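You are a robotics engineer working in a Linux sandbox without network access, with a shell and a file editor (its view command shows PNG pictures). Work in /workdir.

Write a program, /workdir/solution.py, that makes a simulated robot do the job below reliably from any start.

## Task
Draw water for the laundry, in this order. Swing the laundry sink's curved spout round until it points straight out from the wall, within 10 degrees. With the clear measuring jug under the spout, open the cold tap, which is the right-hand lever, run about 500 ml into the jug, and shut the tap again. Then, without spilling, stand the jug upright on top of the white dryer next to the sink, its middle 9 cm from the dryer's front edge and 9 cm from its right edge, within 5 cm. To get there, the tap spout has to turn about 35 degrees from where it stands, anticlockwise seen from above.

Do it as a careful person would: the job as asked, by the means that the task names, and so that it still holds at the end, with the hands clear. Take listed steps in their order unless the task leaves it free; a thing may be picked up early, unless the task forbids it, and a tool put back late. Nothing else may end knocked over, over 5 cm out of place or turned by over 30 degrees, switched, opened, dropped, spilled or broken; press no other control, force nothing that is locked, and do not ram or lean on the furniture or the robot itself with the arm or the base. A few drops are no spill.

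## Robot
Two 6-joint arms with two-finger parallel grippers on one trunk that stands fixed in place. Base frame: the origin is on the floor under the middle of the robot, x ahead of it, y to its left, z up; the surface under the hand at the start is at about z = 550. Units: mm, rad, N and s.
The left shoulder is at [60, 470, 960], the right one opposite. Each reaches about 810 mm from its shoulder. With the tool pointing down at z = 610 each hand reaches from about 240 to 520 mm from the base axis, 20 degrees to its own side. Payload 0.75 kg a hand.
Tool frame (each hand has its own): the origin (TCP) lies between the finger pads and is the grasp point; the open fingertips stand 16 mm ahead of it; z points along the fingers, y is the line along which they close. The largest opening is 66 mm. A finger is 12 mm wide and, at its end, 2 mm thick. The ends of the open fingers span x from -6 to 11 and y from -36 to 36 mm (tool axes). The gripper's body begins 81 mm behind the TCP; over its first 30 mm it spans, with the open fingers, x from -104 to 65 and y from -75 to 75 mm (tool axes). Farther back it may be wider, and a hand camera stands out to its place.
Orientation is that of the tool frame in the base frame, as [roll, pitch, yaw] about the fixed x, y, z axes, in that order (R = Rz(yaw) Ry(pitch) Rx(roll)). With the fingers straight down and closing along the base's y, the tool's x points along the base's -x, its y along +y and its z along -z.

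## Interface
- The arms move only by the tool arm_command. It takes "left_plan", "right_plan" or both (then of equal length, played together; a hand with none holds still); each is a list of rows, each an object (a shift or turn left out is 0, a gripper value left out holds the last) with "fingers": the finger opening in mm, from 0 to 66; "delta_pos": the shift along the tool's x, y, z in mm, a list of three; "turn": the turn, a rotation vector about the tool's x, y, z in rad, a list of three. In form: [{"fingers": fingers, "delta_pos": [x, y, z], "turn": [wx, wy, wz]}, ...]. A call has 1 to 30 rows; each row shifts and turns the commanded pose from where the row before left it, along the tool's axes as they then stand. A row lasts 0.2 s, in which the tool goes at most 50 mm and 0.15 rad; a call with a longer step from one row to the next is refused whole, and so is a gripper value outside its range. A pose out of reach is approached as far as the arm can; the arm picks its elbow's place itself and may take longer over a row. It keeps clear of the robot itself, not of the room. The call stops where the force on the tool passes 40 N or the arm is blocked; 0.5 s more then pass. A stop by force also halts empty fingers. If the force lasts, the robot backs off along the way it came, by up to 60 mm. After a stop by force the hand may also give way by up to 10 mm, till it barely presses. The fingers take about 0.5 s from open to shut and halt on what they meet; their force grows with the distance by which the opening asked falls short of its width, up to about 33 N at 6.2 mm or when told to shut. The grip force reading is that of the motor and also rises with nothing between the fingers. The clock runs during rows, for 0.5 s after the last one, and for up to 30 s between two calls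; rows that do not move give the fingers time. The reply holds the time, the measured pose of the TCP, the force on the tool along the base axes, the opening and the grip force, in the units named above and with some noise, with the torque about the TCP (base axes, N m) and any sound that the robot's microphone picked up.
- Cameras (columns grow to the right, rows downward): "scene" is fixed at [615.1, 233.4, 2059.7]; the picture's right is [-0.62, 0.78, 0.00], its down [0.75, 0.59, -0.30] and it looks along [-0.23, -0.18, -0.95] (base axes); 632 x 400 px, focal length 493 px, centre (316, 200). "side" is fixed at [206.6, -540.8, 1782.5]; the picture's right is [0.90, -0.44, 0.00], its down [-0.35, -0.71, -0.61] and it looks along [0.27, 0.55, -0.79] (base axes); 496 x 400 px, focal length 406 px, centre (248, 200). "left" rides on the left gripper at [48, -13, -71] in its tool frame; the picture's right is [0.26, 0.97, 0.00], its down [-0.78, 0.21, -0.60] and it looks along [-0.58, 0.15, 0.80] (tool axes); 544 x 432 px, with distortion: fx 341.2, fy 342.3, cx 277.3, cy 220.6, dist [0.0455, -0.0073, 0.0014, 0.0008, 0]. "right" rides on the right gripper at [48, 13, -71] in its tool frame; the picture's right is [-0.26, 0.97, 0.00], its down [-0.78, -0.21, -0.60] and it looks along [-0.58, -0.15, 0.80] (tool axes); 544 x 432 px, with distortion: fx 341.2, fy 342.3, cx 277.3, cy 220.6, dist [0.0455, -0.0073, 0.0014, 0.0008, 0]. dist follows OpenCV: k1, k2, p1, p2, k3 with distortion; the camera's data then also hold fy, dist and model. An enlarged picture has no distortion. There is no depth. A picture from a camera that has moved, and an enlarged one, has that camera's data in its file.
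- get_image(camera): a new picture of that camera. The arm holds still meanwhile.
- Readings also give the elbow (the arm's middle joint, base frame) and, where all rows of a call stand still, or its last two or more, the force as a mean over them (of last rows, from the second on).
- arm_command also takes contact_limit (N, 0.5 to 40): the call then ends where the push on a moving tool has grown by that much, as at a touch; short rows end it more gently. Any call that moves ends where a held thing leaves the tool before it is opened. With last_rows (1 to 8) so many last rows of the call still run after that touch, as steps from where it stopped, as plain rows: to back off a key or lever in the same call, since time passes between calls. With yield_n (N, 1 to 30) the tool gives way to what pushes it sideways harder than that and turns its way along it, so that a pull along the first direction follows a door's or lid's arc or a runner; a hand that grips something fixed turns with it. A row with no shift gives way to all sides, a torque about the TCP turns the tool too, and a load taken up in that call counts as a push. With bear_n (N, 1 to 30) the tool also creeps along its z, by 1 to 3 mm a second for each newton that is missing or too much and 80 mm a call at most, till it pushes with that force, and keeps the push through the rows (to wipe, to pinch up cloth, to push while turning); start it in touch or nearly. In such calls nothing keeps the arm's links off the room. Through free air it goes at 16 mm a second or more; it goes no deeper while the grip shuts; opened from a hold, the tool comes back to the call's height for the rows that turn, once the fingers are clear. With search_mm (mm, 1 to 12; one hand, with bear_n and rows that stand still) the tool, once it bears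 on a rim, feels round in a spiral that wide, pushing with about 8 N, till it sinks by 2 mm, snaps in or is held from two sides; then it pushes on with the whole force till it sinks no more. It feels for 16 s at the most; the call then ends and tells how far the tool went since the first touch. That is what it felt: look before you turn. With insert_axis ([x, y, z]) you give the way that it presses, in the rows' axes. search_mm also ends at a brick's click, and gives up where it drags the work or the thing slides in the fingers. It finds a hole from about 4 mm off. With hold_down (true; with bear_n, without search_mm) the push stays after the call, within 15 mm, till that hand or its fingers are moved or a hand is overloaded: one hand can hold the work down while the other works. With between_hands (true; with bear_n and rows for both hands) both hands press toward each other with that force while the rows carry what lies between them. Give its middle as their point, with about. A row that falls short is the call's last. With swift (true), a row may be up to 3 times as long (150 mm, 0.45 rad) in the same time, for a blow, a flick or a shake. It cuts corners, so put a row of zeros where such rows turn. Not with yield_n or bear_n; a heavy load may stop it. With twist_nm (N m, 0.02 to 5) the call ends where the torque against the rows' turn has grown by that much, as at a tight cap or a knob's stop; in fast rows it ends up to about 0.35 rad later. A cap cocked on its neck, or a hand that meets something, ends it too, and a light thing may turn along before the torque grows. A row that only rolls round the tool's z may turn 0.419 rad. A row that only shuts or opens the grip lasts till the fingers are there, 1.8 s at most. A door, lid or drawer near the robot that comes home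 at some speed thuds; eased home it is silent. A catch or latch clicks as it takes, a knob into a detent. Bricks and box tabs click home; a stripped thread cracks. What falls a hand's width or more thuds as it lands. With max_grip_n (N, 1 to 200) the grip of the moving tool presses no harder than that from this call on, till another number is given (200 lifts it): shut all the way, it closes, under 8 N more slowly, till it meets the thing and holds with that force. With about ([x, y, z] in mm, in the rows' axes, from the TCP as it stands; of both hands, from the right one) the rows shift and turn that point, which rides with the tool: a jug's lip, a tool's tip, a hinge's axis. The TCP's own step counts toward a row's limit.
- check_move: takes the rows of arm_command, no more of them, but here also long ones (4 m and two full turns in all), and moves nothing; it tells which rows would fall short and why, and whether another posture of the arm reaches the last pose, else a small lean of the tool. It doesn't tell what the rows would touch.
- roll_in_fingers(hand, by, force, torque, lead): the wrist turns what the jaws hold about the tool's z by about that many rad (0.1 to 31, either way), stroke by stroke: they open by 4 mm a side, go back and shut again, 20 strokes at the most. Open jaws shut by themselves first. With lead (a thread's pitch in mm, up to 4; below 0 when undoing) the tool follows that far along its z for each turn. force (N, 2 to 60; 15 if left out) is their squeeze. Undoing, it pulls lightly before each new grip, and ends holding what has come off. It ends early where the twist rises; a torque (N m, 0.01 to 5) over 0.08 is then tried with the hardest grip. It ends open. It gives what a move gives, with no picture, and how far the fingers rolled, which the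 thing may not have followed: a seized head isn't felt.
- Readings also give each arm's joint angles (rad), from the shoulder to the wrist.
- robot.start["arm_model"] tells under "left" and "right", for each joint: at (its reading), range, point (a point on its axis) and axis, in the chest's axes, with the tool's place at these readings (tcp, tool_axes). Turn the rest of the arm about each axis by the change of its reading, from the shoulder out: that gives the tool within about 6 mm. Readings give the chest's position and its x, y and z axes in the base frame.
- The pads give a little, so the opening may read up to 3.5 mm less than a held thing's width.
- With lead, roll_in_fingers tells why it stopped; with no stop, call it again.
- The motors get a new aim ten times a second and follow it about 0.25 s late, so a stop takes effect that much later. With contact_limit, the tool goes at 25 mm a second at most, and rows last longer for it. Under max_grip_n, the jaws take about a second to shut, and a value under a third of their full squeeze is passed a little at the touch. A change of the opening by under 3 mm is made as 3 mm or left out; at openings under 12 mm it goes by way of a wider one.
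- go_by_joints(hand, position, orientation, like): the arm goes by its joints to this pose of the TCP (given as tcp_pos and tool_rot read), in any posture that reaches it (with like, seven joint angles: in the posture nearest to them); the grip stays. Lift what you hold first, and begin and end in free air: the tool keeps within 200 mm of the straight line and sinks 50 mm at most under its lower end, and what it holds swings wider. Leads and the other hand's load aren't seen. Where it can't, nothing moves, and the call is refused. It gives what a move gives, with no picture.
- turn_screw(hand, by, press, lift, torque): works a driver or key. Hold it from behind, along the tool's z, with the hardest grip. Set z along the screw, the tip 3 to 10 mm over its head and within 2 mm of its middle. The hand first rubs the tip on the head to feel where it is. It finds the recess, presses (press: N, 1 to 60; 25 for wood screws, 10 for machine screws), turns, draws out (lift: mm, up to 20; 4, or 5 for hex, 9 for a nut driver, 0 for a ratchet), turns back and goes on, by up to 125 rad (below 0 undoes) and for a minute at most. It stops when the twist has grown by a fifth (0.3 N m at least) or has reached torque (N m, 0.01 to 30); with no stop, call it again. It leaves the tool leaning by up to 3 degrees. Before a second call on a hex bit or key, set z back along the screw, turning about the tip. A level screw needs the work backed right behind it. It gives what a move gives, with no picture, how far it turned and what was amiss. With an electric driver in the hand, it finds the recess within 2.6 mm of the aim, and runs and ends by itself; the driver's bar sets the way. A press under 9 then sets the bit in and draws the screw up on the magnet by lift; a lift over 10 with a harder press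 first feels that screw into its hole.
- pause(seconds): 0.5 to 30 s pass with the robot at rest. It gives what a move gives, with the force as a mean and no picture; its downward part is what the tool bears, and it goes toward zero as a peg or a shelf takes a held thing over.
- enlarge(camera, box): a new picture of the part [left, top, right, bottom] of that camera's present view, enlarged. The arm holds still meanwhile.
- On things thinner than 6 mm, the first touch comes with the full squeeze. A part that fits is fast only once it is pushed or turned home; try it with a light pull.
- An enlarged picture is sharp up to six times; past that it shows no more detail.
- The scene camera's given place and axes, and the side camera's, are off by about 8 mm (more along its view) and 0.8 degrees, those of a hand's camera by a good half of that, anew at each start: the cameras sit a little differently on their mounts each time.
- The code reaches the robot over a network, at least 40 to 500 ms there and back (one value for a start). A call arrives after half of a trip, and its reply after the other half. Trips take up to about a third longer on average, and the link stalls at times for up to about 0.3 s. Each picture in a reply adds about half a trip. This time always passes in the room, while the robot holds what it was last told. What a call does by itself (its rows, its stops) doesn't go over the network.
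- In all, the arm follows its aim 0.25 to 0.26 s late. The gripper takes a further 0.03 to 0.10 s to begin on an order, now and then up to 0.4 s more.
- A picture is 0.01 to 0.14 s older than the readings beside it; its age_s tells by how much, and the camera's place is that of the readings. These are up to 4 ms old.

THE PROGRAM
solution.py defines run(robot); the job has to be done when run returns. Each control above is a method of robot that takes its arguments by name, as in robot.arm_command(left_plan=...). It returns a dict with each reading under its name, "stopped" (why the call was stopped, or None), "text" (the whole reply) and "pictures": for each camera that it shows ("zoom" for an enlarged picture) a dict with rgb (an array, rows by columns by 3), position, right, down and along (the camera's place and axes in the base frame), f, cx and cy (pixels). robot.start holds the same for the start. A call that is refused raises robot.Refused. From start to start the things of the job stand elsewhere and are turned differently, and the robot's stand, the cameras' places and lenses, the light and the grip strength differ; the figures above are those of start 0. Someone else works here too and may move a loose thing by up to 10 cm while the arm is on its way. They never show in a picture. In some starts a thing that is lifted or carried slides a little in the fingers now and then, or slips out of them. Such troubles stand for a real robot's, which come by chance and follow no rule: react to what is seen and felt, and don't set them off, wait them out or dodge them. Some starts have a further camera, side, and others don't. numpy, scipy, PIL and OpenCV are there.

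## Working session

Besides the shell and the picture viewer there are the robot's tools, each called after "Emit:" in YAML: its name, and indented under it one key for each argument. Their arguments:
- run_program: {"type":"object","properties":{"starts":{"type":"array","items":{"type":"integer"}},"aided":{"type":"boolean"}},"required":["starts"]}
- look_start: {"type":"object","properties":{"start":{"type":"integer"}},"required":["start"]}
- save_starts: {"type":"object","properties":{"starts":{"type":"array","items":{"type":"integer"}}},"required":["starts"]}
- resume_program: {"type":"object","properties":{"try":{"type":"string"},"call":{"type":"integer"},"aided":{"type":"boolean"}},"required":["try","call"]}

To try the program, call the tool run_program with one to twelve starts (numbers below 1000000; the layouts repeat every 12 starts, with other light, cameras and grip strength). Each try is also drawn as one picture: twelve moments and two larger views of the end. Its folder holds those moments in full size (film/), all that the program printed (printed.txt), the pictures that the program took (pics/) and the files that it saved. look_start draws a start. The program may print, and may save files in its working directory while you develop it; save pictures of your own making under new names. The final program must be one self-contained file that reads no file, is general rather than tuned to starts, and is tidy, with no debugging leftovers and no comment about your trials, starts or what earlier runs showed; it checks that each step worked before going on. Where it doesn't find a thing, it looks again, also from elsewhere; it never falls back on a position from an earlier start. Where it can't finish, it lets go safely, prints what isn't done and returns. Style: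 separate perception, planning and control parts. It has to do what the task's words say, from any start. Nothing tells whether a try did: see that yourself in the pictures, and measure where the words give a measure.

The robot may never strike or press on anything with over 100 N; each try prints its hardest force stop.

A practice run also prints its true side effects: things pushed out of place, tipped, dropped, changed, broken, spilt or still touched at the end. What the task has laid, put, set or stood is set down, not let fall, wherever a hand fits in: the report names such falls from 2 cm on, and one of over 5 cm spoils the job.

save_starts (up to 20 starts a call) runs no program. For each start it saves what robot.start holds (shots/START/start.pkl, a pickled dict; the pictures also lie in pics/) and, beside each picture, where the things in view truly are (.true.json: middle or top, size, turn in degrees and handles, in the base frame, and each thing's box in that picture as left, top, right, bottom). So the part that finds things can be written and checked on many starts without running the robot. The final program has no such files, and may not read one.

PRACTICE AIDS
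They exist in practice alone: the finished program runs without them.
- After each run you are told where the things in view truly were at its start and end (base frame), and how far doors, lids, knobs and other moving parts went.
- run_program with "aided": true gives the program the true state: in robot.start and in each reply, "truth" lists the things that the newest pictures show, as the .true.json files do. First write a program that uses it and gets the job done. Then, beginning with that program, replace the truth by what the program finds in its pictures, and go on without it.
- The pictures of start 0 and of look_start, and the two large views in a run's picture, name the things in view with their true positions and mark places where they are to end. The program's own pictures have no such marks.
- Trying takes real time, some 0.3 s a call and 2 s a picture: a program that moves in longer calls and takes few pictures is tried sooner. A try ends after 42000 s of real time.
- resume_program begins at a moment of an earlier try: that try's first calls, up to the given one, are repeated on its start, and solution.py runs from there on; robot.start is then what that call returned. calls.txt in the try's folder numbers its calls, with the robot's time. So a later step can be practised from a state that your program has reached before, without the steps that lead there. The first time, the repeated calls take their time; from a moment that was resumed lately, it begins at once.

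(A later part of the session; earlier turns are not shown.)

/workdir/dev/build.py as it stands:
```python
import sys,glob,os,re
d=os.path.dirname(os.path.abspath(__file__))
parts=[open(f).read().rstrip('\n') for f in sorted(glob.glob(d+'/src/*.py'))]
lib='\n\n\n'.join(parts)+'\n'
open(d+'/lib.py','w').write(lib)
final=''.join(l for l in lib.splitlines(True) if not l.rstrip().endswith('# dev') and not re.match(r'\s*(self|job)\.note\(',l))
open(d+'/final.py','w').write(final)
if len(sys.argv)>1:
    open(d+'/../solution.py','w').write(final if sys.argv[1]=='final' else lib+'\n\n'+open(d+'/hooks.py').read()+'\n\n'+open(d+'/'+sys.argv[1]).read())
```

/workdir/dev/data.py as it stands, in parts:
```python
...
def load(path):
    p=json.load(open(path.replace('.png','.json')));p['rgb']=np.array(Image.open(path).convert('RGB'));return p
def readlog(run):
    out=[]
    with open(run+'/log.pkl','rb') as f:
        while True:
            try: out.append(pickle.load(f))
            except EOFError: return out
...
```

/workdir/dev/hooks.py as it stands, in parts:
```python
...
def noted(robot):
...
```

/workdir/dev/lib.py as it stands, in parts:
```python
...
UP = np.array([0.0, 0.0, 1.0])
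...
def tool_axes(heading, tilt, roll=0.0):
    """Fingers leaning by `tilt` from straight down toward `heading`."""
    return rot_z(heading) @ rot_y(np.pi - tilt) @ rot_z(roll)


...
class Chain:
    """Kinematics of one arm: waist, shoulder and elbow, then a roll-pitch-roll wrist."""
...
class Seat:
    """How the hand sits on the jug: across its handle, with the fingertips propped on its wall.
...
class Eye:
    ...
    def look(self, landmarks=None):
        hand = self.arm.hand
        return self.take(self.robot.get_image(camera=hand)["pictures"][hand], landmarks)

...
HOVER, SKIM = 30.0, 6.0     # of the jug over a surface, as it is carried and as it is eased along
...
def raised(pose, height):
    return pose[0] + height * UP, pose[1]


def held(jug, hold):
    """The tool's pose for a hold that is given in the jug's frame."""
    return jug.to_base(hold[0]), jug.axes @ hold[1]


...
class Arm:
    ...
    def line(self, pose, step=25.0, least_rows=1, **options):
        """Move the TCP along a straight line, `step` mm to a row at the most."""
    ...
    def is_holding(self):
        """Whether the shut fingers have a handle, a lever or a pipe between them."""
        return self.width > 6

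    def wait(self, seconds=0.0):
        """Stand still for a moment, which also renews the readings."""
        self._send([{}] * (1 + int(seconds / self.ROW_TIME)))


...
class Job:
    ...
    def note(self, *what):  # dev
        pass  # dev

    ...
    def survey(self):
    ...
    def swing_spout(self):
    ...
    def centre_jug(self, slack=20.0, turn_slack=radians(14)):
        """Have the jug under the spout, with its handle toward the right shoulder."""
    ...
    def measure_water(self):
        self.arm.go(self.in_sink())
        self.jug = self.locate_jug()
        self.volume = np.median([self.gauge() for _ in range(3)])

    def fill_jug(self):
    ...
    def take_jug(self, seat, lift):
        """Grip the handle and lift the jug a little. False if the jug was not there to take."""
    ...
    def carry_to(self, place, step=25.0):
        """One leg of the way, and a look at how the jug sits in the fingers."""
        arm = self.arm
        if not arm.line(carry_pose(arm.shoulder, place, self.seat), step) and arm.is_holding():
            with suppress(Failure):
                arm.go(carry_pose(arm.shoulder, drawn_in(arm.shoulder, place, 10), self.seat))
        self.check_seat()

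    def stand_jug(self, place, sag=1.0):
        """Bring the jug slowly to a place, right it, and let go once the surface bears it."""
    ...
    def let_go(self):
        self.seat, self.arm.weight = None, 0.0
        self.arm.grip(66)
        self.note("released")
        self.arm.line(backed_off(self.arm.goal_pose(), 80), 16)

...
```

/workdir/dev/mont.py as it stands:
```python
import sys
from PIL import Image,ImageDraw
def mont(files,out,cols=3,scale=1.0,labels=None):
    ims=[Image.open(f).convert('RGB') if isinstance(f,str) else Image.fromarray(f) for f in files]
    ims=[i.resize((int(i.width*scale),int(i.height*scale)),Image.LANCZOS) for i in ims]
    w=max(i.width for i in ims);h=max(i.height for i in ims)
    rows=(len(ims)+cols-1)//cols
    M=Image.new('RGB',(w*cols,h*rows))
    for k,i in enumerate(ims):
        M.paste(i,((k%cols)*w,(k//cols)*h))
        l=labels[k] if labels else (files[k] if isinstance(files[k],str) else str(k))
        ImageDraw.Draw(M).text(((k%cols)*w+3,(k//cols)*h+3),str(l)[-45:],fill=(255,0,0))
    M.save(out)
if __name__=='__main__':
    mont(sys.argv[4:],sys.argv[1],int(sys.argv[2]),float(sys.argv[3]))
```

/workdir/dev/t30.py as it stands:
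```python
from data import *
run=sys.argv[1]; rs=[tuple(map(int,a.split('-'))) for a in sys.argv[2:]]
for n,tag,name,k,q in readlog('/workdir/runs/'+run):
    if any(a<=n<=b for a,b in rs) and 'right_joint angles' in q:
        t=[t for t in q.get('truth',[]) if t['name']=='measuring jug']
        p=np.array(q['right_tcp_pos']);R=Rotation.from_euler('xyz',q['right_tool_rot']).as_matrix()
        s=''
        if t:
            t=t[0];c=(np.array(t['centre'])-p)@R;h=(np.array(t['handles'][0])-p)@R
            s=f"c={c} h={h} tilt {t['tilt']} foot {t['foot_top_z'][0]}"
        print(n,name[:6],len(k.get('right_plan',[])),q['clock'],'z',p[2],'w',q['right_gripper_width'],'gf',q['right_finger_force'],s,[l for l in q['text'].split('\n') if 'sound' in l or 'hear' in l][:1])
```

```bash
cd /workdir; ls runs | tail -40; for d in runs/03[2-9]*; do echo == $d; cat $d/exp.txt 2>/dev/null; done; cat dev/hooks.py dev/data.py
```

```text
024_start13
024_start2
024_start4
024_start5
024_start7
025_start7
025_start9
026_start7
026_start9
027_start100
027_start101
027_start102
027_start103
027_start104
027_start105
027_start106
027_start107
027_start108
027_start109
027_start110
027_start111
028_start106
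028_start111
029_start106
030_start106
031_start106
031_start111
031_start6
032_start106
032_start111
032_start13
033_start106
033_start111
033_start13
033_start6
034_start106
035_start106
036_start106
037_start106
037_start13
== runs/032_start106
== runs/032_start111
== runs/032_start13
== runs/033_start106
== runs/033_start111
== runs/033_start13
== runs/033_start6
== runs/034_start106
take 34 w=12.9 gf=24.9 vol=501
  slid #137 25s: 34/61 -> 38/65 x47 tilt 4 foot 708.0 w=13.5
  held 28s
take 34 w=16.8 gf=24.8 vol=501
  slid #175 7s: 34/61 -> 34/107 x49 tilt 0 foot 550.0 w=16.8
  slid #177 10s: 34/107 -> 40/107 x48 tilt 5 foot 712.0 w=16.8
  slid #181 14s: 40/107 -> 42/106 x51 tilt 6 foot 923.0 w=16.8
  slid #191 28s: 42/106 -> 49/111 x50 tilt 11 foot 565.0 w=16.8
  held 28s
take 34 w=12.9 gf=24.8 vol=501
  slid #228 9s: 34/60 -> 87/145 x75 tilt 53 foot 580.0 w=21.9
  slid #230 11s: 87/145 -> 104/145 x75 tilt 43 foot 904.0 w=21.9
  slid #234 17s: 104/145 -> 115/142 x82 tilt 46 foot 888.0 w=21.6
  slid #238 23s: 115/142 -> 119/148 x80 tilt 43 foot 901.0 w=21.9
  slid #242 29s: 119/148 -> 143/154 x88 tilt 68 foot 553.0 w=21.6
  held 29s
fail the right arm cannot reach [ 683. -297.  738.]
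== runs/035_start106
filled 111
hold [55, 25, 99, 0, 0]
above #113 t=132 c=[ 97. -79. 106.] h=[ 91.   1. 101.] at [592.0, -305.0, 622.0] yaw 131.0 tilt 0 foot 550.0 w=20.4 e=[-2. -1. -4.] q=[ 17.  39. 121. -38. -38.  14.]
before #114 t=134 c=[ 28. -78.  45.] h=[20.  2. 41.] at [592.0, -305.0, 622.0] yaw 131.0 tilt 0 foot 550.0 w=20.4 e=[ 0.  0. -1.] q=[ 17.  56. 112. -32. -45.   7.]
in #117 t=137 c=[ 29. -78.   5.] h=[20.  2.  2.] at [599.0, -302.0, 622.0] yaw 131.0 tilt 0 foot 550.0 w=20.4 e=[ 3. -0.  3.] q=[ 20.  62. 100. -31. -41.   9.]
grip #118 t=138 c=[ 29. -80.   5.] h=[21.  1.  2.] at [601.0, -302.0, 622.0] yaw 131.0 tilt 0 foot 550.0 w=9.0 e=[3. 1. 3.] q=[ 20.  62. 100. -32. -40.   9.]
lift #121 t=141 c=[ 32. -79.  11.] h=[21.  1.  2.] at [595.0, -301.0, 628.0] yaw 132.0 tilt 5 foot 547.0 w=9.0 e=[-3. -0. -4.] q=[ 20.  59. 103. -33. -39.  11.]
up #122 t=143 c=[ 36. -77.  10.] h=[21.  1.  2.] at [590.0, -305.0, 653.0] yaw 137.0 tilt 7 foot 569.0 w=9.3 e=[-3. -1. -6.] q=[ 16.  54. 107. -46. -40.  17.]
lower #126 t=147 c=[ 34. -78.   8.] h=[20.  2.  2.] at [600.0, -303.0, 626.0] yaw 138.0 tilt 4 foot 548.0 w=9.0 e=[4. 1. 7.] q=[ 16.  61. 101. -45. -43.  12.]
rest #127 t=149 c=[ 29. -78.   4.] h=[21.  1.  1.] at [599.0, -302.0, 623.0] yaw 137.0 tilt 0 foot 550.0 w=9.0 e=[4. 2. 6.] q=[ 16.  63. 100. -44. -43.  12.]
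open #128 t=151 c=[ 31. -78.   4.] h=[21.  3.  2.] at [599.0, -302.0, 622.0] yaw 137.0 tilt 0 foot 550.0 w=19.8 e=[4. 2. 6.] q=[ 16.  63. 100. -44. -43.  12.]
out #129 t=153 c=[ 19. -82.  58.] h=[11. -2. 55.] at [599.0, -302.0, 622.0] yaw 137.0 tilt 0 foot 550.0 w=19.8 e=[-1.  1. -2.] q=[ 12.  56. 113. -45. -46.  10.]
volume 505.31914893617017
== runs/036_start106
filled 120
hold [55, 25, 99, 0, 0]
grip #127 t=150 c=[ 29. -80.   4.] h=[21.  1.  1.] at [601.0, -302.0, 622.0] yaw 130.0 tilt 0 foot 550.0 w=8.7 e=[4. 0. 3.]
lift #128 t=152 c=[ 35. -78.   7.] h=[23.  1.  2.] at [593.0, -302.0, 629.0] yaw 130.0 tilt 6 foot 545.0 w=9.0 e=[-2. -0. -3.]
carry #132 t=160 c=[ 53. -65.  47.] h=[38.  1.  4.] at [560.0, -296.0, 845.0] yaw 163.0 tilt 39 foot 725.0 w=15.9 e=[ 1. -1.  1.]
carry #134 t=164 c=[ 51. -63.  49.] h=[33.  3.  6.] at [408.0, -125.0, 964.0] yaw -172.0 tilt 42 foot 842.0 w=16.2 e=[-1. -2.  4.]
stopped
carry #137 t=172 c=[299.  52. 298.] h=[256.  75. 233.] at [446.0, -171.0, 628.0] yaw -179.0 tilt 83 foot 515.0 w=0.0 e=[0. 0. 0.]
LOST #137 t=172 c=[299.  52. 298.] h=[256.  75. 233.] at [446.0, -171.0, 628.0] yaw -179.0 tilt 83 foot 515.0 w=0.0 e=[0. 0. 0.]
== runs/037_start106
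take 34 w=12.9 gf=25.3 vol=510
  slid #132 11s: 34/61 -> 82/133 x63 tilt 48 foot 595.0 w=20.4
  slid #134 15s: 82/133 -> 110/134 x72 tilt 68 foot 562.0 w=19.5
  held 15s
fail the jug was not found standing in the sink
== runs/037_start13
take 34 w=15.7 gf=0.1 vol=505
  slid #146 6s: 34/62 -> 34/102 x61 tilt 0 foot 550.0 w=15.7
  held 13s
take 34 w=13.0 gf=30.8 vol=505
  slid #189 9s: 34/60 -> 37/62 x57 tilt 3 foot 716.0 w=13.4
  slid #195 16s: 37/62 -> 41/68 x62 tilt 4 foot 904.0 w=13.8
  slid #200 22s: 41/68 -> 43/69 x58 tilt 2 foot 719.0 w=13.9
  held 25s
take 34 w=13.0 gf=31.4 vol=501
  slid #247 16s: 34/61 -> 40/66 x62 tilt 5 foot 900.0 w=13.6
  held 25s
take 34 w=13.0 gf=31.2 vol=505
  slid #301 20s: 34/60 -> 38/63 x59 tilt 4 foot 920.0 w=13.4
  held 26s
take 34 w=12.8 gf=31.4 vol=501
  slid #345 11s: 34/61 -> 36/62 x59 tilt 1 foot 929.0 w=13.1
  held 25s
take 34 w=13.0 gf=31.2 vol=505
  slid #395 9s: 35/63 -> 38/66 x59 tilt 4 foot 712.0 w=13.6
  held 26s
take 34 w=13.0 gf=31.0 vol=501
  slid #446 9s: 34/62 -> 96/110 x87 tilt 61 foot 593.0 w=20.6
  slid #448 14s: 96/110 -> 122/114 x86 tilt 79 foot 558.0 w=20.5
  held 14s
fail the right arm cannot reach [ 677. -200.  702.]
import pickle as _pickle, json as _json
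np.set_printoptions(precision=1, suppress=True, linewidth=200)
class Tap:
    "logs every call (without pixels) and keeps the newest truth"
    def __init__(s, robot):
        s._r=robot; s.start=robot.start; s.Refused=robot.Refused; s.truth={}; s.n=0; s.tag=''
        if 'arm_model' not in s.start:
            s.start=dict(s.start); s.start['arm_model']=_pickle.load(open('/workdir/shots/8/start.pkl','rb'))['arm_model']
        s._log('start',{},s.start)
    def _log(s,name,k,r):
        for t in r.get('truth',[]): s.truth[t['name']]=t
        q={a:b for a,b in r.items() if a!='pictures'}; q['pictures']={c:{a:b for a,b in p.items() if a!='rgb'} for c,p in r.get('pictures',{}).items()}
        with open('log.pkl','ab') as f: _pickle.dump((s.n,s.tag,name,k,q),f)
        s.n+=1
    def __getattr__(s,name):
        f=getattr(s._r,name)
        def g(**k):
            r=f(**k); s._log(name,k,r)
            if r.get('stopped'): print('STOP',s.n-1,s.tag,r['stopped'])
            return r
        return g
def show(A,name):
    p,R=A.pose(); g=A.chain.pose(A.goal+A.offset)[0]
    print(f'{name}: t={A.clock} p={p} e={p-g} dq={np.degrees(A.read-A.goal).round(2).tolist()} F={A.force} w={A.width} q={np.degrees(A.read).round(0)}')
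def true_jug(r):
    t=r.truth['measuring jug']; y=radians(t['yaw']); return Frame(t['centre'][0]-13.5*np.cos(y),t['centre'][1]-13.5*np.sin(y),y)
def snapshot(J):
    d=lambda o,skip:{k:v for k,v in o.__dict__.items() if k not in skip}
    def plain(v): return ('S',v.tilt,v.height) if isinstance(v,Seat) else ('F',type(v).__name__,v.origin.copy(),v.yaw) if isinstance(v,Frame) else v
    return _pickle.dumps(dict(job={k:plain(v) for k,v in d(J,('robot','arm','left','eye','left_eye','note','dials')).items() if not isinstance(v,(View,Arm,Eye)) and not hasattr(v,'robot') and not callable(v)},
        arm=d(J.arm,('robot','chain','reply')),left=d(J.left,('robot','chain','reply')),eye=d(J.eye,('robot','arm','view')),left_eye=d(J.left_eye,('robot','arm','view'))))
def restore(J,run,call):
    with open(f'/workdir/runs/{run}/states.pkl','rb') as f:
        while True:
            n,s=_pickle.load(f)
            if n==call: break
    s=_pickle.loads(s)
    for k,v in s['job'].items(): setattr(J,k,globals()[v[1]](v[2][0],v[2][1],v[3],v[2][2]) if isinstance(v,tuple) and len(v)==4 and isinstance(v[0],str) else v)
    if J.seat: J.seat=Seat(*J.seat[1:])
    for k in('arm','left','eye','left_eye'): getattr(J,k).__dict__.update(s[k])
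    J.robot.n=call+1
def in_hand(r,A):
    t=r.truth['measuring jug']; p,R=A.pose(); c=(np.array(t['centre'])-p)@R; h=(np.array(t['handles'][0])-p)@R
    return f"tilt {t['tilt']} seat {np.degrees(np.arctan2(c[0]-h[0],c[2]-h[2]))+84.6:.1f} foot {t['foot_top_z'][0]} tool {np.degrees(np.arccos(-R[2,2])):.1f}"
def noted(robot):
    r=Tap(robot); J=Job(r); out=open('notes.txt','w')
    def note(*w):
        A=J.arm; r.tag=w[0]; w=list(w); extra=''
        with open('states.pkl','ab') as f: _pickle.dump((r.n-1,snapshot(J)),f)
        if w[0]=='jug' and J.sink is not None:
            j=w[1]; w[1]=f'{J.sink.to_local(j.origin)[:2]} yaw {np.degrees(j.yaw-J.sink.yaw):.0f}'
            if 'measuring jug' in r.truth and 'tap spout' in r.truth:
                t=true_jug(r); extra=f" true {t.origin[:2]-r.truth['tap spout']['pivot'][:2]} yaw {np.degrees(t.yaw):.0f} tilt {r.truth['measuring jug']['tilt']}"
        elif w[0] in('seat','rest','lower','released','lifted') and 'measuring jug' in r.truth: extra=' '+in_hand(r,A)
        if w[0] in('lever','water','lead','closed','pressed') and 'cold tap' in r.truth: extra=f" true {r.truth['cold tap'].get('now')}"
        s=' '.join(f'{x:.2f}' if isinstance(x,float) else str(x) for x in w)+extra
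        if w[0] not in('jug','water','lever','left','dryer','spout','pinch','sink','flow','placed'):
            p=A.pose()[0]; s+=f' | e={p-A.pose(A.goal+A.offset)[0]} F={A.force.round(0)} w={A.width} q={np.degrees(A.read).round(0).astype(int).tolist()}'
        print(f'{max(A.clock,J.left.clock):5.1f} #{r.n-1}',s,file=out,flush=True)
    J.note=note
    return r,J
import sys,pickle,glob,json,os
sys.path.insert(0,'/workdir/dev')
from lib import *
from PIL import Image
from mont import mont
np.set_printoptions(precision=1,suppress=True,linewidth=200)
def load(path):
    p=json.load(open(path.replace('.png','.json')));p['rgb']=np.array(Image.open(path).convert('RGB'));return p
def readlog(run):
    out=[]
    with open(run+'/log.pkl','rb') as f:
        while True:
            try: out.append(pickle.load(f))
            except EOFError: return out
def shots(run):
    "(tag, camera, picture, last readings, truth) for each picture of a run"
    log=readlog(run);files=sorted(f for f in glob.glob(run+'/pics/*.png') if not os.path.basename(f).startswith('000'));last=log[0][4];T={};i=0;out=[]
    for n,tag,name,k,r in log:
        for t in r.get('truth',[]): T[t['name']]=t
        if 'clock' in r and 'right_joint angles' in r: last=r
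        if name in('get_image','enlarge'):
            out.append(dict(tag=tag,cam=k['camera'],zoom=name=='enlarge',file=files[i],read=last,truth=dict(T),n=n));i+=1
    return log[0][4],out
def draw(v,outlines,scale=1,im=None,col=(255,0,0)):
    if im is None: im=cv2.resize(v.rgb,None,fx=scale,fy=scale,interpolation=cv2.INTER_CUBIC)
    for o in outlines:
        P=o.points if hasattr(o,'points') else np.array(o,float)
        if not len(P): continue
        for u in (v.project(P)+.5)*scale-.5:
            if np.abs(u).max()<5000: cv2.circle(im,tuple((u*16).astype(int).tolist()),int(14*max(1,scale*.7)),col,-1,cv2.LINE_AA,4)
    return im
def tjug(T):
    t=T['measuring jug']; y=radians(t['yaw']); return Frame(t['centre'][0]-13.5*np.cos(y),t['centre'][1]-13.5*np.sin(y),y)
def tsink(T): return Frame(797,T['tap spout']['pivot'][1])
class Dummy:
    def __init__(s,st): s.start=st
def replay(run,true_sink=False,verbose=False):
    "calibrated views of a logged run"
    st,S=shots(run);r=Dummy(st);A={h:Arm(r,h) for h in('left','right')};E={h:Eye(r,A[h]) for h in A};T=tsink(S[-1]['truth'])
    sink=Sink(*T.vector()) if true_sink else find_sink(load(run+'/pics/000_scene.png'))[0]
    for h in A: E[h].find_fingers(load(run+f'/pics/000_{h}.png'))
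    for s in S:
        h=s['cam']
        if h not in A: continue
        A[h]._note(s['read']);p=load(s['file'])
        if s['zoom']: s['view']=E[h].take_zoom(p)
        else:
            before=A[h].pose()[0];s['view']=E[h].take(p,sink.landmarks);s['jump']=A[h].pose()[0]-before
            if verbose: print(s['tag'],'match %.2f'%s['view'].match,'jump',s['jump'],'res',E[h].residue[:3],np.degrees(E[h].residue[3:]))
        s['pose']=A[h].pose()
    return sink,S,E
def states(run):
    out=[]
    with open(f'/workdir/runs/{run}/states.pkl','rb') as f:
        while True:
            try: n,s=pickle.load(f); out.append((n,pickle.loads(s)))
            except EOFError: return out
```

```bash
cd /workdir/dev; python3 t30.py 037_start106 128-136; echo; python3 t30.py 037_start13 143-147 442-450; echo; python3 t30.py 034_start106 172-176 224-229; python3 - <<'E'
from data import *
st=pickle.load(open('/workdir/shots/8/start.pkl','rb')); c=Chain(st,'right'); print(c.hand,c.forearm,c.upper,c.shoulder,np.degrees(c.limits))
E
```

```text
128 arm_co 11 151.3 z 660.8 w 12.9 gf 25.3 c=[-40.3 -16.   29.2] h=[ 21.7 -11.4 -21.9] tilt 1 foot 586.0 []
130 arm_co 8 153.3 z 717.9 w 20.1 gf 0.4 c=[ 21.9 -14.7  76.9] h=[50.6 -5.9  1.7] tilt 28 foot 539.0 []
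131 go_by_ 0 155.3 z 798.5 w 20.4 gf 7.7 c=[48.8 -7.  77.7] h=[51.4 -6.5 -3.1] tilt 48 foot 595.0 []
133 arm_co 15 159.4 z 765.5 w 19.5 gf 5.6 c=[75.7  4.9 48.8] h=[ 36.6  -5.1 -21.1] tilt 72 foot 567.0 []
135 arm_co 19 164.3 z 728.3 w 19.2 gf 4.2 c=[84.   9.   8.3] h=[ 16.3  -5.1 -33. ] tilt 101 foot 559.0 []
136 arm_co 12 168.0 z 688.2 w 18.3 gf 0.1 c=[63.9  0.9 16.7] h=[ -5.5 -15.6 -21.3] tilt 82 foot 516.0 []

143 go_by_ 0 160.0 z 622.0 w 13.0 gf 30.7 c=[-42.5  11.3  25.8] h=[ 22.2   8.2 -23.3] tilt 0 foot 550.0 []
144 go_by_ 0 161.9 z 622.0 w 13.0 gf 31.3 c=[-42.3  11.3  25.7] h=[ 21.6   7.8 -22.9] tilt 0 foot 550.0 []
145 arm_co 11 164.8 z 661.7 w 15.7 gf 0.1 c=[-25.8  10.1  49.4] h=[ 27.5   7.2 -11.8] tilt 12 foot 543.0 []
147 arm_co 10 167.7 z 832.4 w 16.5 gf 31.5 c=[-21.5   7.8  63. ] h=[41.8  4.7 14.2] tilt 0 foot 717.0 []
442 go_by_ 0 515.9 z 618.1 w 13.0 gf 30.9 c=[-43.9  12.4  23.3] h=[ 19.8   7.9 -26.4] tilt 0 foot 550.0 []
443 arm_co 11 518.8 z 653.5 w 13.0 gf 31.0 c=[-44.5  11.   23.6] h=[ 19.3   7.2 -25.4] tilt 1 foot 584.0 []
445 arm_co 9 521.5 z 796.9 w 20.6 gf 31.3 c=[43.1 12.3 79.5] h=[29.9  6.4  0.6] tilt 61 foot 592.0 []
447 arm_co 18 526.1 z 747.4 w 20.5 gf 31.3 c=[71.1 17.7 50.5] h=[ 24.8   8.2 -15.7] tilt 79 foot 557.0 []

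172 go_by_ 0 200.7 z 624.3 w 12.9 gf 24.6 c=[-39.4 -13.9  30.3] h=[ 21.7  -9.6 -21.8] tilt 0 foot 550.0 []
173 go_by_ 0 202.7 z 624.3 w 12.9 gf 24.5 c=[-39.3 -13.9  30.2] h=[ 21.9  -9.6 -21.9] tilt 0 foot 550.0 []
174 arm_co 11 205.9 z 671.1 w 16.8 gf 24.8 c=[-14.8 -13.   69.8] h=[45.7 -8.7 17. ] tilt 0 foot 550.0 []
176 arm_co 9 208.8 z 844.2 w 16.8 gf 25.1 c=[-10.4  -6.6  71.5] h=[46.  -3.3 13.2] tilt 5 foot 712.0 []
224 go_by_ 0 266.4 z 623.0 w 12.9 gf 24.9 c=[-40.4 -13.1  29.1] h=[ 21.4  -9.3 -22.8] tilt 0 foot 550.0 []
225 arm_co 11 269.3 z 660.6 w 12.9 gf 24.8 c=[-39.9 -13.3  29.2] h=[ 22.1  -9.  -22.4] tilt 0 foot 586.0 []
227 arm_co 8 272.0 z 798.6 w 21.9 gf 25.5 c=[63.1 -4.9 85. ] h=[59.5 -4.9  4.8] tilt 53 foot 579.0 []
229 go_by_ 0 273.9 z 1122.7 w 21.9 gf 25.0 c=[85.2 -9.6 64.3] h=[ 57.   -9.4 -10.9] tilt 43 foot 904.0 []
199.80693181168664 300.02996517014765 [ 59.5  -0.  300. ] [  59.9 -469.9  959.9] [[-175.  175.]
 [-104.   70.]
 [   2.  178.]
 [-175.  175.]
 [-105.  126.]
 [-175.  175.]]
```

```bash
cd /workdir/dev; python3 - <<'E'
from data import *
for run,ns in (('037_start106',(130,131,133)),('037_start13',(145,445)),('034_start106',(174,227))):
    for n,tag,name,k,q in readlog('/workdir/runs/'+run):
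        if n in ns: print(run,n,name,q['stopped'],'|',q['text'][:330].replace('\n',' / '),'\n')
E
cat /workdir/runs/037_start106/printed.txt | head -20; cat /workdir/runs/037_start13/printed.txt | head -20
```

```text
037_start106 130 arm_command stopped in row 5 (right hand): the force on the tool passed its limit at 40 N (the readings are from after the stop); the commanded pose is now the measured one | clock: 153.3 / left_tcp_pos: [293.0, 470.7, 1197.5] / left_tool_rot: [3.107, 0.016, -3.084] / left_wrist_force: [1.8, -1.1, 0.2] / left_ft_torque: [0.06, -0.02, 0.03] / left_gripper_width: 66.0 / left_finger_force: 0.1 / left_joint angles: [0.028, -0.321, 0.0, 1.429, -0.04, 2.021, 0.068] / left_elbow: [22.0, 471.1, 1262.9] / right_tcp_pos: [516.5 

037_start106 131 go_by_joints None | clock: 155.3 / left_tcp_pos: [293.0, 470.7, 1197.5] / left_tool_rot: [3.107, 0.016, -3.082] / left_wrist_force: [-0.1, -1.2, 1.2] / left_ft_torque: [0.05, 0.05, 0.07] / left_gripper_width: 66.0 / left_finger_force: 0.0 / left_joint angles: [0.028, -0.321, 0.0, 1.429, -0.04, 2.021, 0.068] / left_elbow: [22.0, 471.1, 1262.9] / right_tcp_pos: [419.3 

037_start106 133 arm_command None | clock: 159.4 / left_tcp_pos: [293.0, 470.8, 1197.5] / left_tool_rot: [3.107, 0.016, -3.082] / left_wrist_force: [0.1, -0.7, 0.4] / left_ft_torque: [0.03, -0.02, 0.01] / left_gripper_width: 66.0 / left_finger_force: 0.1 / left_joint angles: [0.028, -0.321, 0.0, 1.429, -0.04, 2.021, 0.068] / left_elbow: [22.0, 471.1, 1262.9] / right_tcp_pos: [631.3 

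037_start13 145 arm_command None | clock: 164.8 / left_tcp_pos: [301.8, 480.2, 1197.9] / left_tool_rot: [3.103, 0.003, -3.108] / left_wrist_force: [11.4, -1.1, 7.8] / left_ft_torque: [0.01, -0.41, -0.02] / left_gripper_width: 65.9 / left_finger_force: 0.0 / left_joint angles: [-0.01, -0.286, 0.0, 1.396, -0.042, 2.028, 0.003] / left_elbow: [33.1, 469.9, 1265.1] / right_tcp_pos: [55 

037_start13 445 arm_command None | clock: 521.5 / left_tcp_pos: [303.2, 481.0, 1198.0] / left_tool_rot: [3.101, 0.007, -3.103] / left_wrist_force: [10.5, -1.4, 6.4] / left_ft_torque: [0.06, -0.35, 0.07] / left_gripper_width: 65.9 / left_finger_force: 0.1 / left_joint angles: [-0.012, -0.284, 0.0, 1.396, -0.045, 2.023, 0.005] / left_elbow: [33.0, 470.1, 1265.0] / right_tcp_pos: [41 

034_start106 174 arm_command None | clock: 205.9 / left_tcp_pos: [294.9, 470.7, 1197.9] / left_tool_rot: [3.103, 0.017, -3.086] / left_wrist_force: [8.2, -1.5, 5.4] / left_ft_torque: [0.02, -0.29, -0.02] / left_gripper_width: 66.0 / left_finger_force: 0.0 / left_joint angles: [0.031, -0.314, 0.0, 1.422, -0.045, 2.021, 0.068] / left_elbow: [24.0, 471.1, 1263.9] / right_tcp_pos: [546 

034_start106 227 arm_command None | clock: 272.0 / left_tcp_pos: [295.8, 470.4, 1197.9] / left_tool_rot: [3.101, 0.016, -3.084] / left_wrist_force: [8.7, -0.8, 6.9] / left_ft_torque: [-0.06, -0.19, -0.1] / left_gripper_width: 66.0 / left_finger_force: 0.0 / left_joint angles: [0.033, -0.311, 0.0, 1.421, -0.047, 2.021, 0.07] / left_elbow: [25.0, 470.8, 1264.0] / right_tcp_pos: [433. 

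STOP 104 lever stopped in row 7 (right hand): the force on the tool passed its limit at 40 N (the readings are from after the stop); the commanded pose is now the measured one
STOP 130 seat stopped in row 5 (right hand): the force on the tool passed its limit at 40 N (the readings are from after the stop); the commanded pose is now the measured one
STOP 136 lower stopped in row 12 (right hand): the held thing left the tool; the commanded pose is now the measured one
STOP 121 pressed stopped in row 2 (right hand): the force on the tool passed its limit at 40 N (the readings are from after the stop); the commanded pose is now the measured one
STOP 196 seat stopped in row 4 (right hand): the force on the tool passed its limit at 40 N (the readings are from after the stop); the commanded pose is now the measured one
STOP 248 seat stopped in row 4 (right hand): the force on the tool passed its limit at 40 N (the readings are from after the stop); the commanded pose is now the measured one
STOP 299 seat stopped in row 4 (right hand): the force on the tool passed its limit at 40 N (the readings are from after the stop); the commanded pose is now the measured one
STOP 350 seat stopped in row 4 (right hand): the force on the tool passed its limit at 40 N (the readings are from after the stop); the commanded pose is now the measured one
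```

```bash
cd /workdir/dev; cat > x_legs.py <<'E'
def run(robot):
    r,J=noted(robot); arm=J.arm; J.survey(); J.swing_spout(); J.fill_jug(); out=open('exp.txt','w')
    def true():
        t=r.truth['measuring jug']; p,R=arm.pose(); c=(np.array(t['centre'])-p)@R; h=(np.array(t['handles'][0])-p)@R
        a=np.arctan2(c[0]-h[0],c[2]-h[2])+radians(84.6); tips=np.array([13.5,0,72])+tool_axes(np.pi,a)@(np.array([0,0,16])-c)
        return np.degrees(a),tips,t
    st={}
    def log(tag,force=False):
        J.eye.look(); a,tips,t=true(); J.note('seat',a,float(tips[2]-st['dz']),0.0)
        if force or abs(a-st['a'])>2 or abs(tips[2]-st['h'])>5 or arm.reply['right_finger_force']<20:
            print(f"  {tag} #{r.n-1} {arm.clock-st['t']:.1f}s: -> {a:.0f}/{tips[2]-st['dz']:.0f} x{tips[0]-st['dx']:.0f} tilt {t['tilt']} foot {t['foot_top_z'][0]} w={arm.width} gf={arm.reply['right_finger_force']}",file=out,flush=True); st.update(a=a,h=tips[2])
    for cycle in range(9):
        J.centre_jug(35.0,radians(25)) if st else None
        if not J.take_jug(Seat(),0): continue
        s,tips,t=true(); st.update(a=s,h=tips[2],dz=tips[2]-61,dx=tips[0]-53,t=arm.clock)
        print(f"take w={arm.width} gf={arm.reply['right_finger_force']} vol={J.volume:.0f}",file=out,flush=True)
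        pose=held(J.jug,Seat().hold); big=False
        try:
            for h in range(20,201,20):
                ok=arm.line(raised(pose,h),20); log(f'up{h}{"" if ok else " STOP"}')
                if arm.width>14.5 or arm.reply['right_finger_force']<20 or not arm.is_holding(): big=True; break
            if big:
                arm.wait(.5); log('wait',True)
                for k in range(h-20,0,-20):
                    arm.line(raised(pose,k),20); log(f'down{k}',True)
                    if r.truth['measuring jug']['foot_top_z'][0]<553 and r.truth['measuring jug']['tilt']<4: break
                else: arm.weight=0; arm.line(raised(pose,0),20); log('down0',True)
                J.let_go(); log('free',True)
            else:
                J.carry_to(J.jug.origin+HOVER*UP,25); J.stand_jug(J.jug.origin)
            J.measure_water()
            if J.volume<460: print('LOST WATER',J.volume,file=out,flush=True); J.fill_jug()
        except Failure as e: print('fail',e,file=out,flush=True); return
E
python3 build.py x_legs.py
```

```text
(no output)
```

Emit:
run_program:
  starts: [106,13]
  aided: true

```text
start 106: the program ran to its end; ended at 751 s after 678 calls; force stops 0; side effects: none; picture: runs/038_start106/film.png
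truly, at the start (base frame, mm): tap spout middle [733.0, -275.0, 1130.0], turned to -35.0 degrees (shut 0.0, open 60.0); measuring jug middle [593.0, -353.0, 622.0], turned -90.0 degrees; tumble dryer top top [535.0, 360.0, 850.0], turned -90.0 degrees; hand towel middle [552.0, 498.0, 861.0], its own corners [[401.0, 600.0, 853.0], [399.0, 593.0, 859.0], [396.0, 585.0, 864.0], [415.0, 599.0, 870.0]], 26% lying open; tumble dryer water tank middle [318.0, 548.0, 768.0], slid to 0.0 (shut 0.0, open 200.0); tumble dryer program dial middle [236.0, 365.0, 776.0], turned to 0.0 degrees (shut 0.0, open 315.0)
truly, at the end (base frame, mm): tap spout middle [719.0, -321.0, 1130.0], turned to 0.6 degrees (shut 0.0, open 60.0); measuring jug middle [596.0, -320.0, 622.0], turned -164.0 degrees; tumble dryer top top [535.0, 360.0, 850.0], turned -90.0 degrees; hand towel middle [552.0, 198.0, 861.0], its own corners [[401.0, 300.0, 853.0], [399.0, 293.0, 859.0], [396.0, 285.0, 864.0], [415.0, 299.0, 870.0]], 26% lying open; cold tap middle [797.0, -384.0, 931.0], turned to -0.0 degrees (shut 0.0, open 85.0); plug middle [794.0, -74.0, 873.0], turned -90.0 degrees; hot tap middle [797.0, -256.0, 931.0], turned to 0.0 degrees (shut 0.0, open 85.0)
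truly, parts that move: tap spout turns from 0 (shut) to 60 (open) degrees: -35 at the start, -36.3 to 0.6 on the way, 0.6 at the end; tumble dryer water tank slides from 0 (shut) to 200 (open) mm: 0 at the start, 0 to 0 on the way, 0 at the end; tumble dryer program dial turns from 0 (shut) to 315 (open) degrees: 0 at the start, 0 to 0 on the way, 0 at the end; tumble dryer start button slides from 0 (shut) to 2 (open) mm: -0 at the start, -0 to -0 on the way, -0 at the end; hot tap turns from 0 (shut) to 85 (open) degrees: 0 at the start, 0 to 0 on the way, 0 at the end; cold tap turns from 0 (shut) to 85 (open) degrees: 0 at the start, 0 to 26.2 on the way, -0 at the end

start 13: the program ran to its end; ended at 532 s after 509 calls; force stops 28, the hardest at 40 N; side effects: measuring jug tipped; picture: runs/038_start13/film.png
truly, at the start (base frame, mm): tap spout middle [733.0, -175.0, 1130.0], turned to -35.0 degrees (shut 0.0, open 60.0); measuring jug middle [596.0, -230.0, 622.0], turned 1.0 degrees; tumble dryer top top [535.0, 460.0, 850.0], turned -90.0 degrees; tumble dryer program dial middle [236.0, 465.0, 776.0], turned to 0.0 degrees (shut 0.0, open 315.0); lint roller middle [614.0, 320.0, 1446.0], turned -96.0 degrees; hand towel middle [552.0, 598.0, 861.0], its own corners [[401.0, 700.0, 853.0], [399.0, 693.0, 859.0], [397.0, 685.0, 864.0], [415.0, 699.0, 870.0]], 26% lying open
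truly, at the end (base frame, mm): tap spout middle [719.0, -222.0, 1130.0], turned to 1.5 degrees (shut 0.0, open 60.0); measuring jug middle [633.0, -366.0, 598.0], turned -79.0 degrees; tumble dryer top top [535.0, 460.0, 850.0], turned -90.0 degrees; hand towel middle [552.0, 298.0, 861.0], its own corners [[401.0, 400.0, 853.0], [399.0, 393.0, 859.0], [396.0, 385.0, 864.0], [415.0, 399.0, 870.0]], 26% lying open; plug middle [815.0, 0.0, 873.0], turned -90.0 degrees; cold tap middle [797.0, -284.0, 931.0], turned to -0.0 degrees (shut 0.0, open 85.0); hot tap middle [797.0, -156.0, 931.0], turned to 0.0 degrees (shut 0.0, open 85.0)
truly, parts that move: tap spout turns from 0 (shut) to 60 (open) degrees: -35 at the start, -35 to 1.5 on the way, 1.5 at the end; tumble dryer program dial turns from 0 (shut) to 315 (open) degrees: 0 at the start, 0 to 0 on the way, 0 at the end; hot tap turns from 0 (shut) to 85 (open) degrees: 0 at the start, 0 to 0 on the way, 0 at the end; cold tap turns from 0 (shut) to 85 (open) degrees: 0 at the start, 0 to 28.5 on the way, -0 at the end
op); the commanded pose is now the measured one
STOP 393 seat stopped in row 2 (right hand): the force on the tool passed its limit at 40 N (the readings are from after the stop); the commanded pose is now the measured one
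STOP 395 seat stopped in row 3 (right hand): the force on the tool passed its limit at 40 N (the readings are from after the stop); the commanded pose is now the measured one
STOP 397 seat stopped in row 4 (right hand): the force on the tool passed its limit at 40 N (the readings are from after the stop); the commanded pose is now the measured one
STOP 399 seat stopped in row 3 (right hand): the force on the tool passed its limit at 40 N (the readings are from after the stop); the commanded pose is now the measured one
STOP 451 lifted stopped in row 2 (right hand): the force on the tool passed its limit at 40 N (the readings are from after the stop); the commanded pose is now the measured one
STOP 453 seat stopped in row 2 (right hand): the force on the tool passed its limit at 40 N (the readings are from after the stop); the commanded pose is now the measured one
STOP 455 seat stopped in row 3 (right hand): the force on the tool passed its limit at 40 N (the readings are from after the stop); the commanded pose is now the measured one
STOP 459 seat stopped in row 3 (right hand): the force on the tool passed its limit at 40 N (the readings are from after the stop); the commanded pose is now the measured one
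STOP 461 seat stopped in row 4 (right hand): the force on the tool passed its limit at 40 N (the readings are from after the stop); the commanded pose is now the measured one
STOP 463 seat stopped in row 4 (right hand): the force on the tool passed its limit at 40 N (the readings are from after the stop); the commanded pose is now the measured one
STOP 465 seat stopped in row 4 (right hand): the force on the tool passed its limit at 40 N (the readings are from after the stop); the commanded pose is now the measured one
STOP 483 seat stopped in row 4 (right hand): the force on the tool passed its limit at 40 N (the readings are from after the stop); the commanded pose is now the measured one
STOP 485 seat stopped in row 5 (right hand): the force on the tool passed its limit at 40 N (the readings are from after the stop); the commanded pose is now the measured one
STOP 487 seat stopped in row 6 (right hand): the force on the tool passed its limit at 40 N (the readings are from after the stop); the commanded pose is now the measured one
```

```bash
cd /workdir; for d in runs/038*; do echo == $d; cat $d/exp.txt; done
```

```text
== runs/038_start106
take w=12.9 gf=25.2 vol=505
take w=12.9 gf=25.0 vol=501
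  up20 #190 1.1s: -> 34/83 x58 tilt 0 foot 550.0 w=14.7 gf=0.0
  wait #192 2.8s: -> 34/88 x55 tilt 0 foot 550.0 w=13.5 gf=25.3
  down0 #194 4.3s: -> 35/88 x54 tilt 2 foot 548.0 w=13.5 gf=24.8
  free #197 8.3s: -> 35/130 x119 tilt 0 foot 550.0 w=66.0 gf=0.0
take w=12.9 gf=24.6 vol=492
  up120 #255 8.7s: -> 36/63 x55 tilt 3 foot 657.0 w=13.5 gf=25.2
take w=12.9 gf=25.0 vol=501
take w=12.9 gf=25.0 vol=505
take w=12.9 gf=25.5 vol=510
take w=12.9 gf=25.0 vol=510
take w=12.9 gf=25.3 vol=501
take w=12.9 gf=24.7 vol=514
== runs/038_start13
take w=13.0 gf=31.2 vol=510
  up200 #159 13.4s: -> 36/63 x54 tilt 3 foot 736.0 w=13.1 gf=30.7
take w=13.0 gf=31.1 vol=505
take w=12.8 gf=30.6 vol=505
  up120 STOP #270 9.5s: -> 26/73 x56 tilt 0 foot 550.0 w=12.8 gf=30.8
take w=12.8 gf=31.1 vol=505
  up80 #339 5.8s: -> 37/64 x54 tilt 1 foot 631.0 w=13.3 gf=30.6
take w=13.0 gf=30.8 vol=505
take w=13.0 gf=30.6 vol=505
  up180 #468 14.7s: -> 77/116 x62 tilt 42 foot 614.0 w=17.9 gf=30.3
  wait #470 16.3s: -> 77/116 x61 tilt 42 foot 615.0 w=17.9 gf=30.6
  down160 #472 17.6s: -> 77/117 x62 tilt 41 foot 605.0 w=17.9 gf=30.4
  down140 #474 19.0s: -> 77/116 x63 tilt 41 foot 583.0 w=17.9 gf=30.7
  down120 #476 20.3s: -> 76/116 x62 tilt 41 foot 563.0 w=17.9 gf=31.4
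  down100 #478 21.6s: -> 77/117 x62 tilt 41 foot 543.0 w=17.9 gf=30.9
  down80 #480 23.0s: -> 80/117 x61 tilt 43 foot 531.0 w=18.1 gf=31.1
  down60 #482 24.3s: -> 85/120 x60 tilt 46 foot 530.0 w=17.9 gf=30.9
  down40 #484 26.6s: -> 92/117 x56 tilt 51 foot 528.0 w=16.3 gf=31.5
  down20 #486 28.8s: -> 97/116 x56 tilt 53 foot 527.0 w=16.0 gf=31.3
  down0 #488 30.8s: -> 100/116 x56 tilt 55 foot 527.0 w=15.7 gf=31.2
  free #491 35.1s: -> -36/110 x-164 tilt 86 foot 501.0 w=65.9 gf=0.0
fail the jug was not found standing in the sink
```

```bash
cd /workdir/dev; python3 - <<'E'
from data import *
for run,rs in (('038_start13',[(136,160),(448,470)]),('038_start106',[(120,146)]),('037_start13',[(186,202)])):
    print(run)
    for n,tag,name,k,q in readlog('/workdir/runs/'+run):
        if any(a<=n<=b for a,b in rs) and 'right_joint angles' in q:
            print(n,name[:6],len(k.get('right_plan',[])),'STOP' if q['stopped'] else '    ',np.array(q['right_tcp_pos']),'F',np.array(q['right_wrist_force']),np.degrees(np.array(q['right_joint angles'])[[0,1,3,4,5,6]]))
E
```

```text
038_start13
136 arm_co 2      [ 556.6 -270.6  619.8] F [-2.8 -1.5  5.9] [ 19.9  60.8  91.9 -47.9  -7.3  39.1]
137 go_by_ 0      [ 556.6 -270.6  619.8] F [-2.3 -1.   5.2] [ 19.9  60.8  91.9 -47.9  -7.3  39.1]
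138 go_by_ 0      [ 556.6 -270.6  619.8] F [-3.  -1.8  5.5] [ 19.9  60.8  91.8 -47.9  -7.3  39.1]
139 arm_co 6      [ 558.1 -270.4  620.6] F [-4.1 -2.6  0.1] [ 19.8  60.8  91.6 -47.9  -7.2  39.3]
140 arm_co 2      [ 552.9 -271.4  634.8] F [  9.2   5.  -25.7] [ 19.9  57.9  94.2 -55.   -6.6  46.7]
142 arm_co 2      [ 553.6 -271.4  655.1] F [ 11.3   4.9 -25.1] [ 19.9  54.6  96.  -64.1  -6.1  55.7]
144 arm_co 2      [ 553.7 -271.1  676.1] F [ 10.8   3.9 -24.4] [ 19.8  51.3  97.8 -76.5  -5.8  68. ]
146 arm_co 2      [ 555.3 -271.2  696.6] F [ 12.1   5.7 -23.9] [ 19.8  48.1  99.1 -88.4  -5.5  80.2]
148 arm_co 2      [ 557.4 -270.3  717.1] F [ 13.2   5.8 -22.3] [  19.7   45.2   99.9 -105.9   -6.1   97.6]
150 arm_co 2      [ 558.5 -270.1  738.2] F [ 15.3   3.9 -22. ] [  19.7   42.1  100.4 -125.5   -7.2  117.6]
152 arm_co 2      [ 558.8 -268.3  758.3] F [ 13.8   4.4 -21.4] [  19.8   39.3  100.9 -137.2   -8.8  129.2]
154 arm_co 2      [ 559.2 -267.7  779.6] F [ 16.7   5.1 -19.7] [  19.8   36.4  101.2 -144.8  -10.7  137.1]
156 arm_co 2      [ 558.9 -267.1  799.9] F [ 15.    6.6 -18.7] [  19.8   33.6  101.3 -150.6  -13.1  143. ]
158 arm_co 2      [ 560.2 -266.4  820.9] F [ -0.1   0.9 -16.9] [  19.7   31.1  100.8 -154.5  -15.7  147. ]
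160 arm_co 8      [ 556.2 -262.   701.6] F [-9.8 -1.5  7.4] [  22.5   47.6   98.5 -136.6   -1.   135.6]
448 go_by_ 0      [ 565.6 -257.5  621.1] F [-10.8  -4.9   9.9] [22.7 61.6 88.5 -7.8 -2.4  8.9]
449 go_by_ 0      [ 565.9 -257.4  621.1] F [-9.5 -5.3  8.6] [22.7 61.7 88.4 -8.  -2.4  9.1]
450 arm_co 6      [ 566.7 -257.5  621.3] F [-3.3 -2.6  0. ] [22.7 61.7 88.3 -2.9 -2.4  4.3]
451 arm_co 2 STOP [ 555.9 -260.9  624.7] F [-1.6 -1.   0.9] [22.8 60.  90.9 -3.4 -1.8  4.9]
453 arm_co 2 STOP [ 547.5 -263.4  627.8] F [-0.1 -0.5  0.5] [23.  58.7 92.4 -2.  -0.1  3.3]
455 arm_co 3 STOP [ 542.4 -266.8  630.4] F [ 3.7  1.3 -1.2] [22.9 57.7 93.5 -3.3  0.9  4.7]
457 arm_co 4      [ 543.5 -266.5  645.5] F [ 12.6   6.  -23.6] [22.9 55.4 94.7 -4.9  1.6  6.4]
459 arm_co 4 STOP [ 538.5 -266.6  649.7] F [-2.2 -1.6  1.8] [23.  54.3 95.8 -0.1  2.6  1. ]
461 arm_co 5 STOP [ 530.9 -270.1  647.6] F [-2.5 -2.6  1.9] [23.1 53.8 96.5 -2.   4.3  3.6]
463 arm_co 6 STOP [ 521.8 -273.3  648.2] F [-3.2 -1.9  0.2] [23.1 53.  97.8 -0.2  5.5  1.7]
465 arm_co 7 STOP [ 516.4 -274.6  653.1] F [ 2.9  2.  -0.5] [23.1 51.7 99.   2.   6.4 -1.3]
467 arm_co 8      [ 566.9 -252.5  805.8] F [ -3.4   0.  -17.9] [22.8 34.5 97.7  4.7 14.4 -2.9]
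469 arm_co 3      [ 567.1 -252.5  807. ] F [ -0.1  -0.3 -17.2] [22.8 34.4 97.6  4.7 14.5 -2.9]
038_start106
121 go_by_ 0      [ 511.5 -346.2  684.3] F [3.3 2.9 2.6] [ 11.4  44.9 114.4 -37.6 -15.4  21.8]
123 arm_co 5      [ 544.4 -329.7  632.3] F [-11.2  -3.6   8.5] [ 12.8  56.5 101.6 -37.  -14.1  22.7]
124 arm_co 1      [ 542.  -329.4  632.9] F [ 11.9   2.1 -13. ] [ 12.9  56.3 102.2 -36.  -14.5  21.2]
125 arm_co 1      [ 546.3 -330.6  635.9] F [-5.  -1.2 -7.5] [ 12.7  56.1 101.7 -36.5 -14.2  21.8]
126 arm_co 3      [ 554.1 -328.6  625.3] F [-9.8 -4.4  9.8] [ 12.8  58.5  98.8 -36.8 -14.   22.1]
127 arm_co 2      [ 553.  -327.7  623.9] F [-8.1 -1.6  9.1] [ 12.8  58.6  98.5 -39.6 -13.4  25.1]
128 go_by_ 0      [ 553.2 -327.7  623.9] F [-7.5 -2.   9.2] [ 12.8  58.6  98.5 -39.7 -13.4  25.1]
129 go_by_ 0      [ 553.5 -327.6  623.9] F [-8.7 -2.2 10.6] [ 12.8  58.7  98.4 -39.7 -13.4  25. ]
130 arm_co 6      [ 554.4 -327.7  624. ] F [-4.5 -1.3 -1.9] [ 12.9  58.7  98.4 -38.1 -13.4  23.8]
131 arm_co 2      [ 549.6 -328.1  642.8] F [  9.6   2.1 -24.7] [ 12.9  55.1 101.3 -41.3 -12.7  26.7]
133 arm_co 2      [ 550.6 -327.9  661.8] F [ 11.6   2.  -23.8] [ 12.9  51.9 102.7 -46.9 -11.5  32.5]
135 arm_co 2      [ 550.1 -327.9  680.7] F [ 11.2   1.8 -22.6] [ 12.9  48.7 104.2 -54.3 -10.2  40.2]
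137 arm_co 2      [ 550.4 -327.7  700.8] F [ 13.    3.1 -22.7] [ 12.9  45.4 105.4 -64.   -9.2  50.1]
139 arm_co 2      [ 549.3 -327.7  721.2] F [ 12.4   2.7 -22.8] [ 13.   42.  106.7 -78.1  -8.5  64.2]
141 arm_co 2      [ 548.7 -328.4  740.4] F [ 14.6   3.4 -21. ] [ 13.   38.9 107.2 -99.9  -8.2  86.1]
143 arm_co 2      [ 548.5 -328.4  760.1] F [ 13.7   4.7 -20.7] [  12.9   35.8  107.8 -116.2   -9.2  102.5]
145 arm_co 2      [ 548.2 -329.9  779.4] F [ 15.3   4.  -19.5] [  12.9   32.8  108.1 -130.8  -10.5  117.4]
037_start13
186 arm_co 11      [ 552.9 -264.3  654.2] F [ 14.4   5.6 -24.4] [22.6 54.9 95.3 -3.1 -1.9  4.3]
188 arm_co 9      [ 408.5 -321.8  793.2] F [ 11.4   4.6 -21.5] [ 23.4  16.2 138.2   5.8  -7.   -3.6]
190 go_by_ 0      [ 405.4 -318.2 1002.2] F [  2.4   2.4 -18. ] [ 23.  -15.2 124.7   2.3  35.1  -0.3]
192 arm_co 8      [ 356.1 -146.  1002.1] F [-11.  -12.  -11.1] [ 47.1  -3.9 113.2   2.   35.    0. ]
194 arm_co 8      [306.1  41.6 987.6] F [-10.  -20.  -10.2] [63.9 20.3 83.2  1.9 41.   0.1]
196 arm_co 16 STOP [318.3  -2.6 949.9] F [ -9.8 -16.1  -8.8] [61.4 18.1 92.6 -1.2 38.   4.5]
197 go_by_ 0      [ 395.9 -324.4 1007.3] F [15.1  7.  -3.6] [ 23.1 -19.4 129.2   1.4  30.6   0.6]
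199 go_by_ 0      [ 408.1 -325.9  799.3] F [5.5 0.  3.6] [ 22.7  16.1 143.    1.3 -19.5   0.3]
201 arm_co 14      [ 550.9 -265.2  661.1] F [-14.2  -7.3   3.6] [ 22.9  54.4 101.1   2.7 -15.8  -0.7]
```

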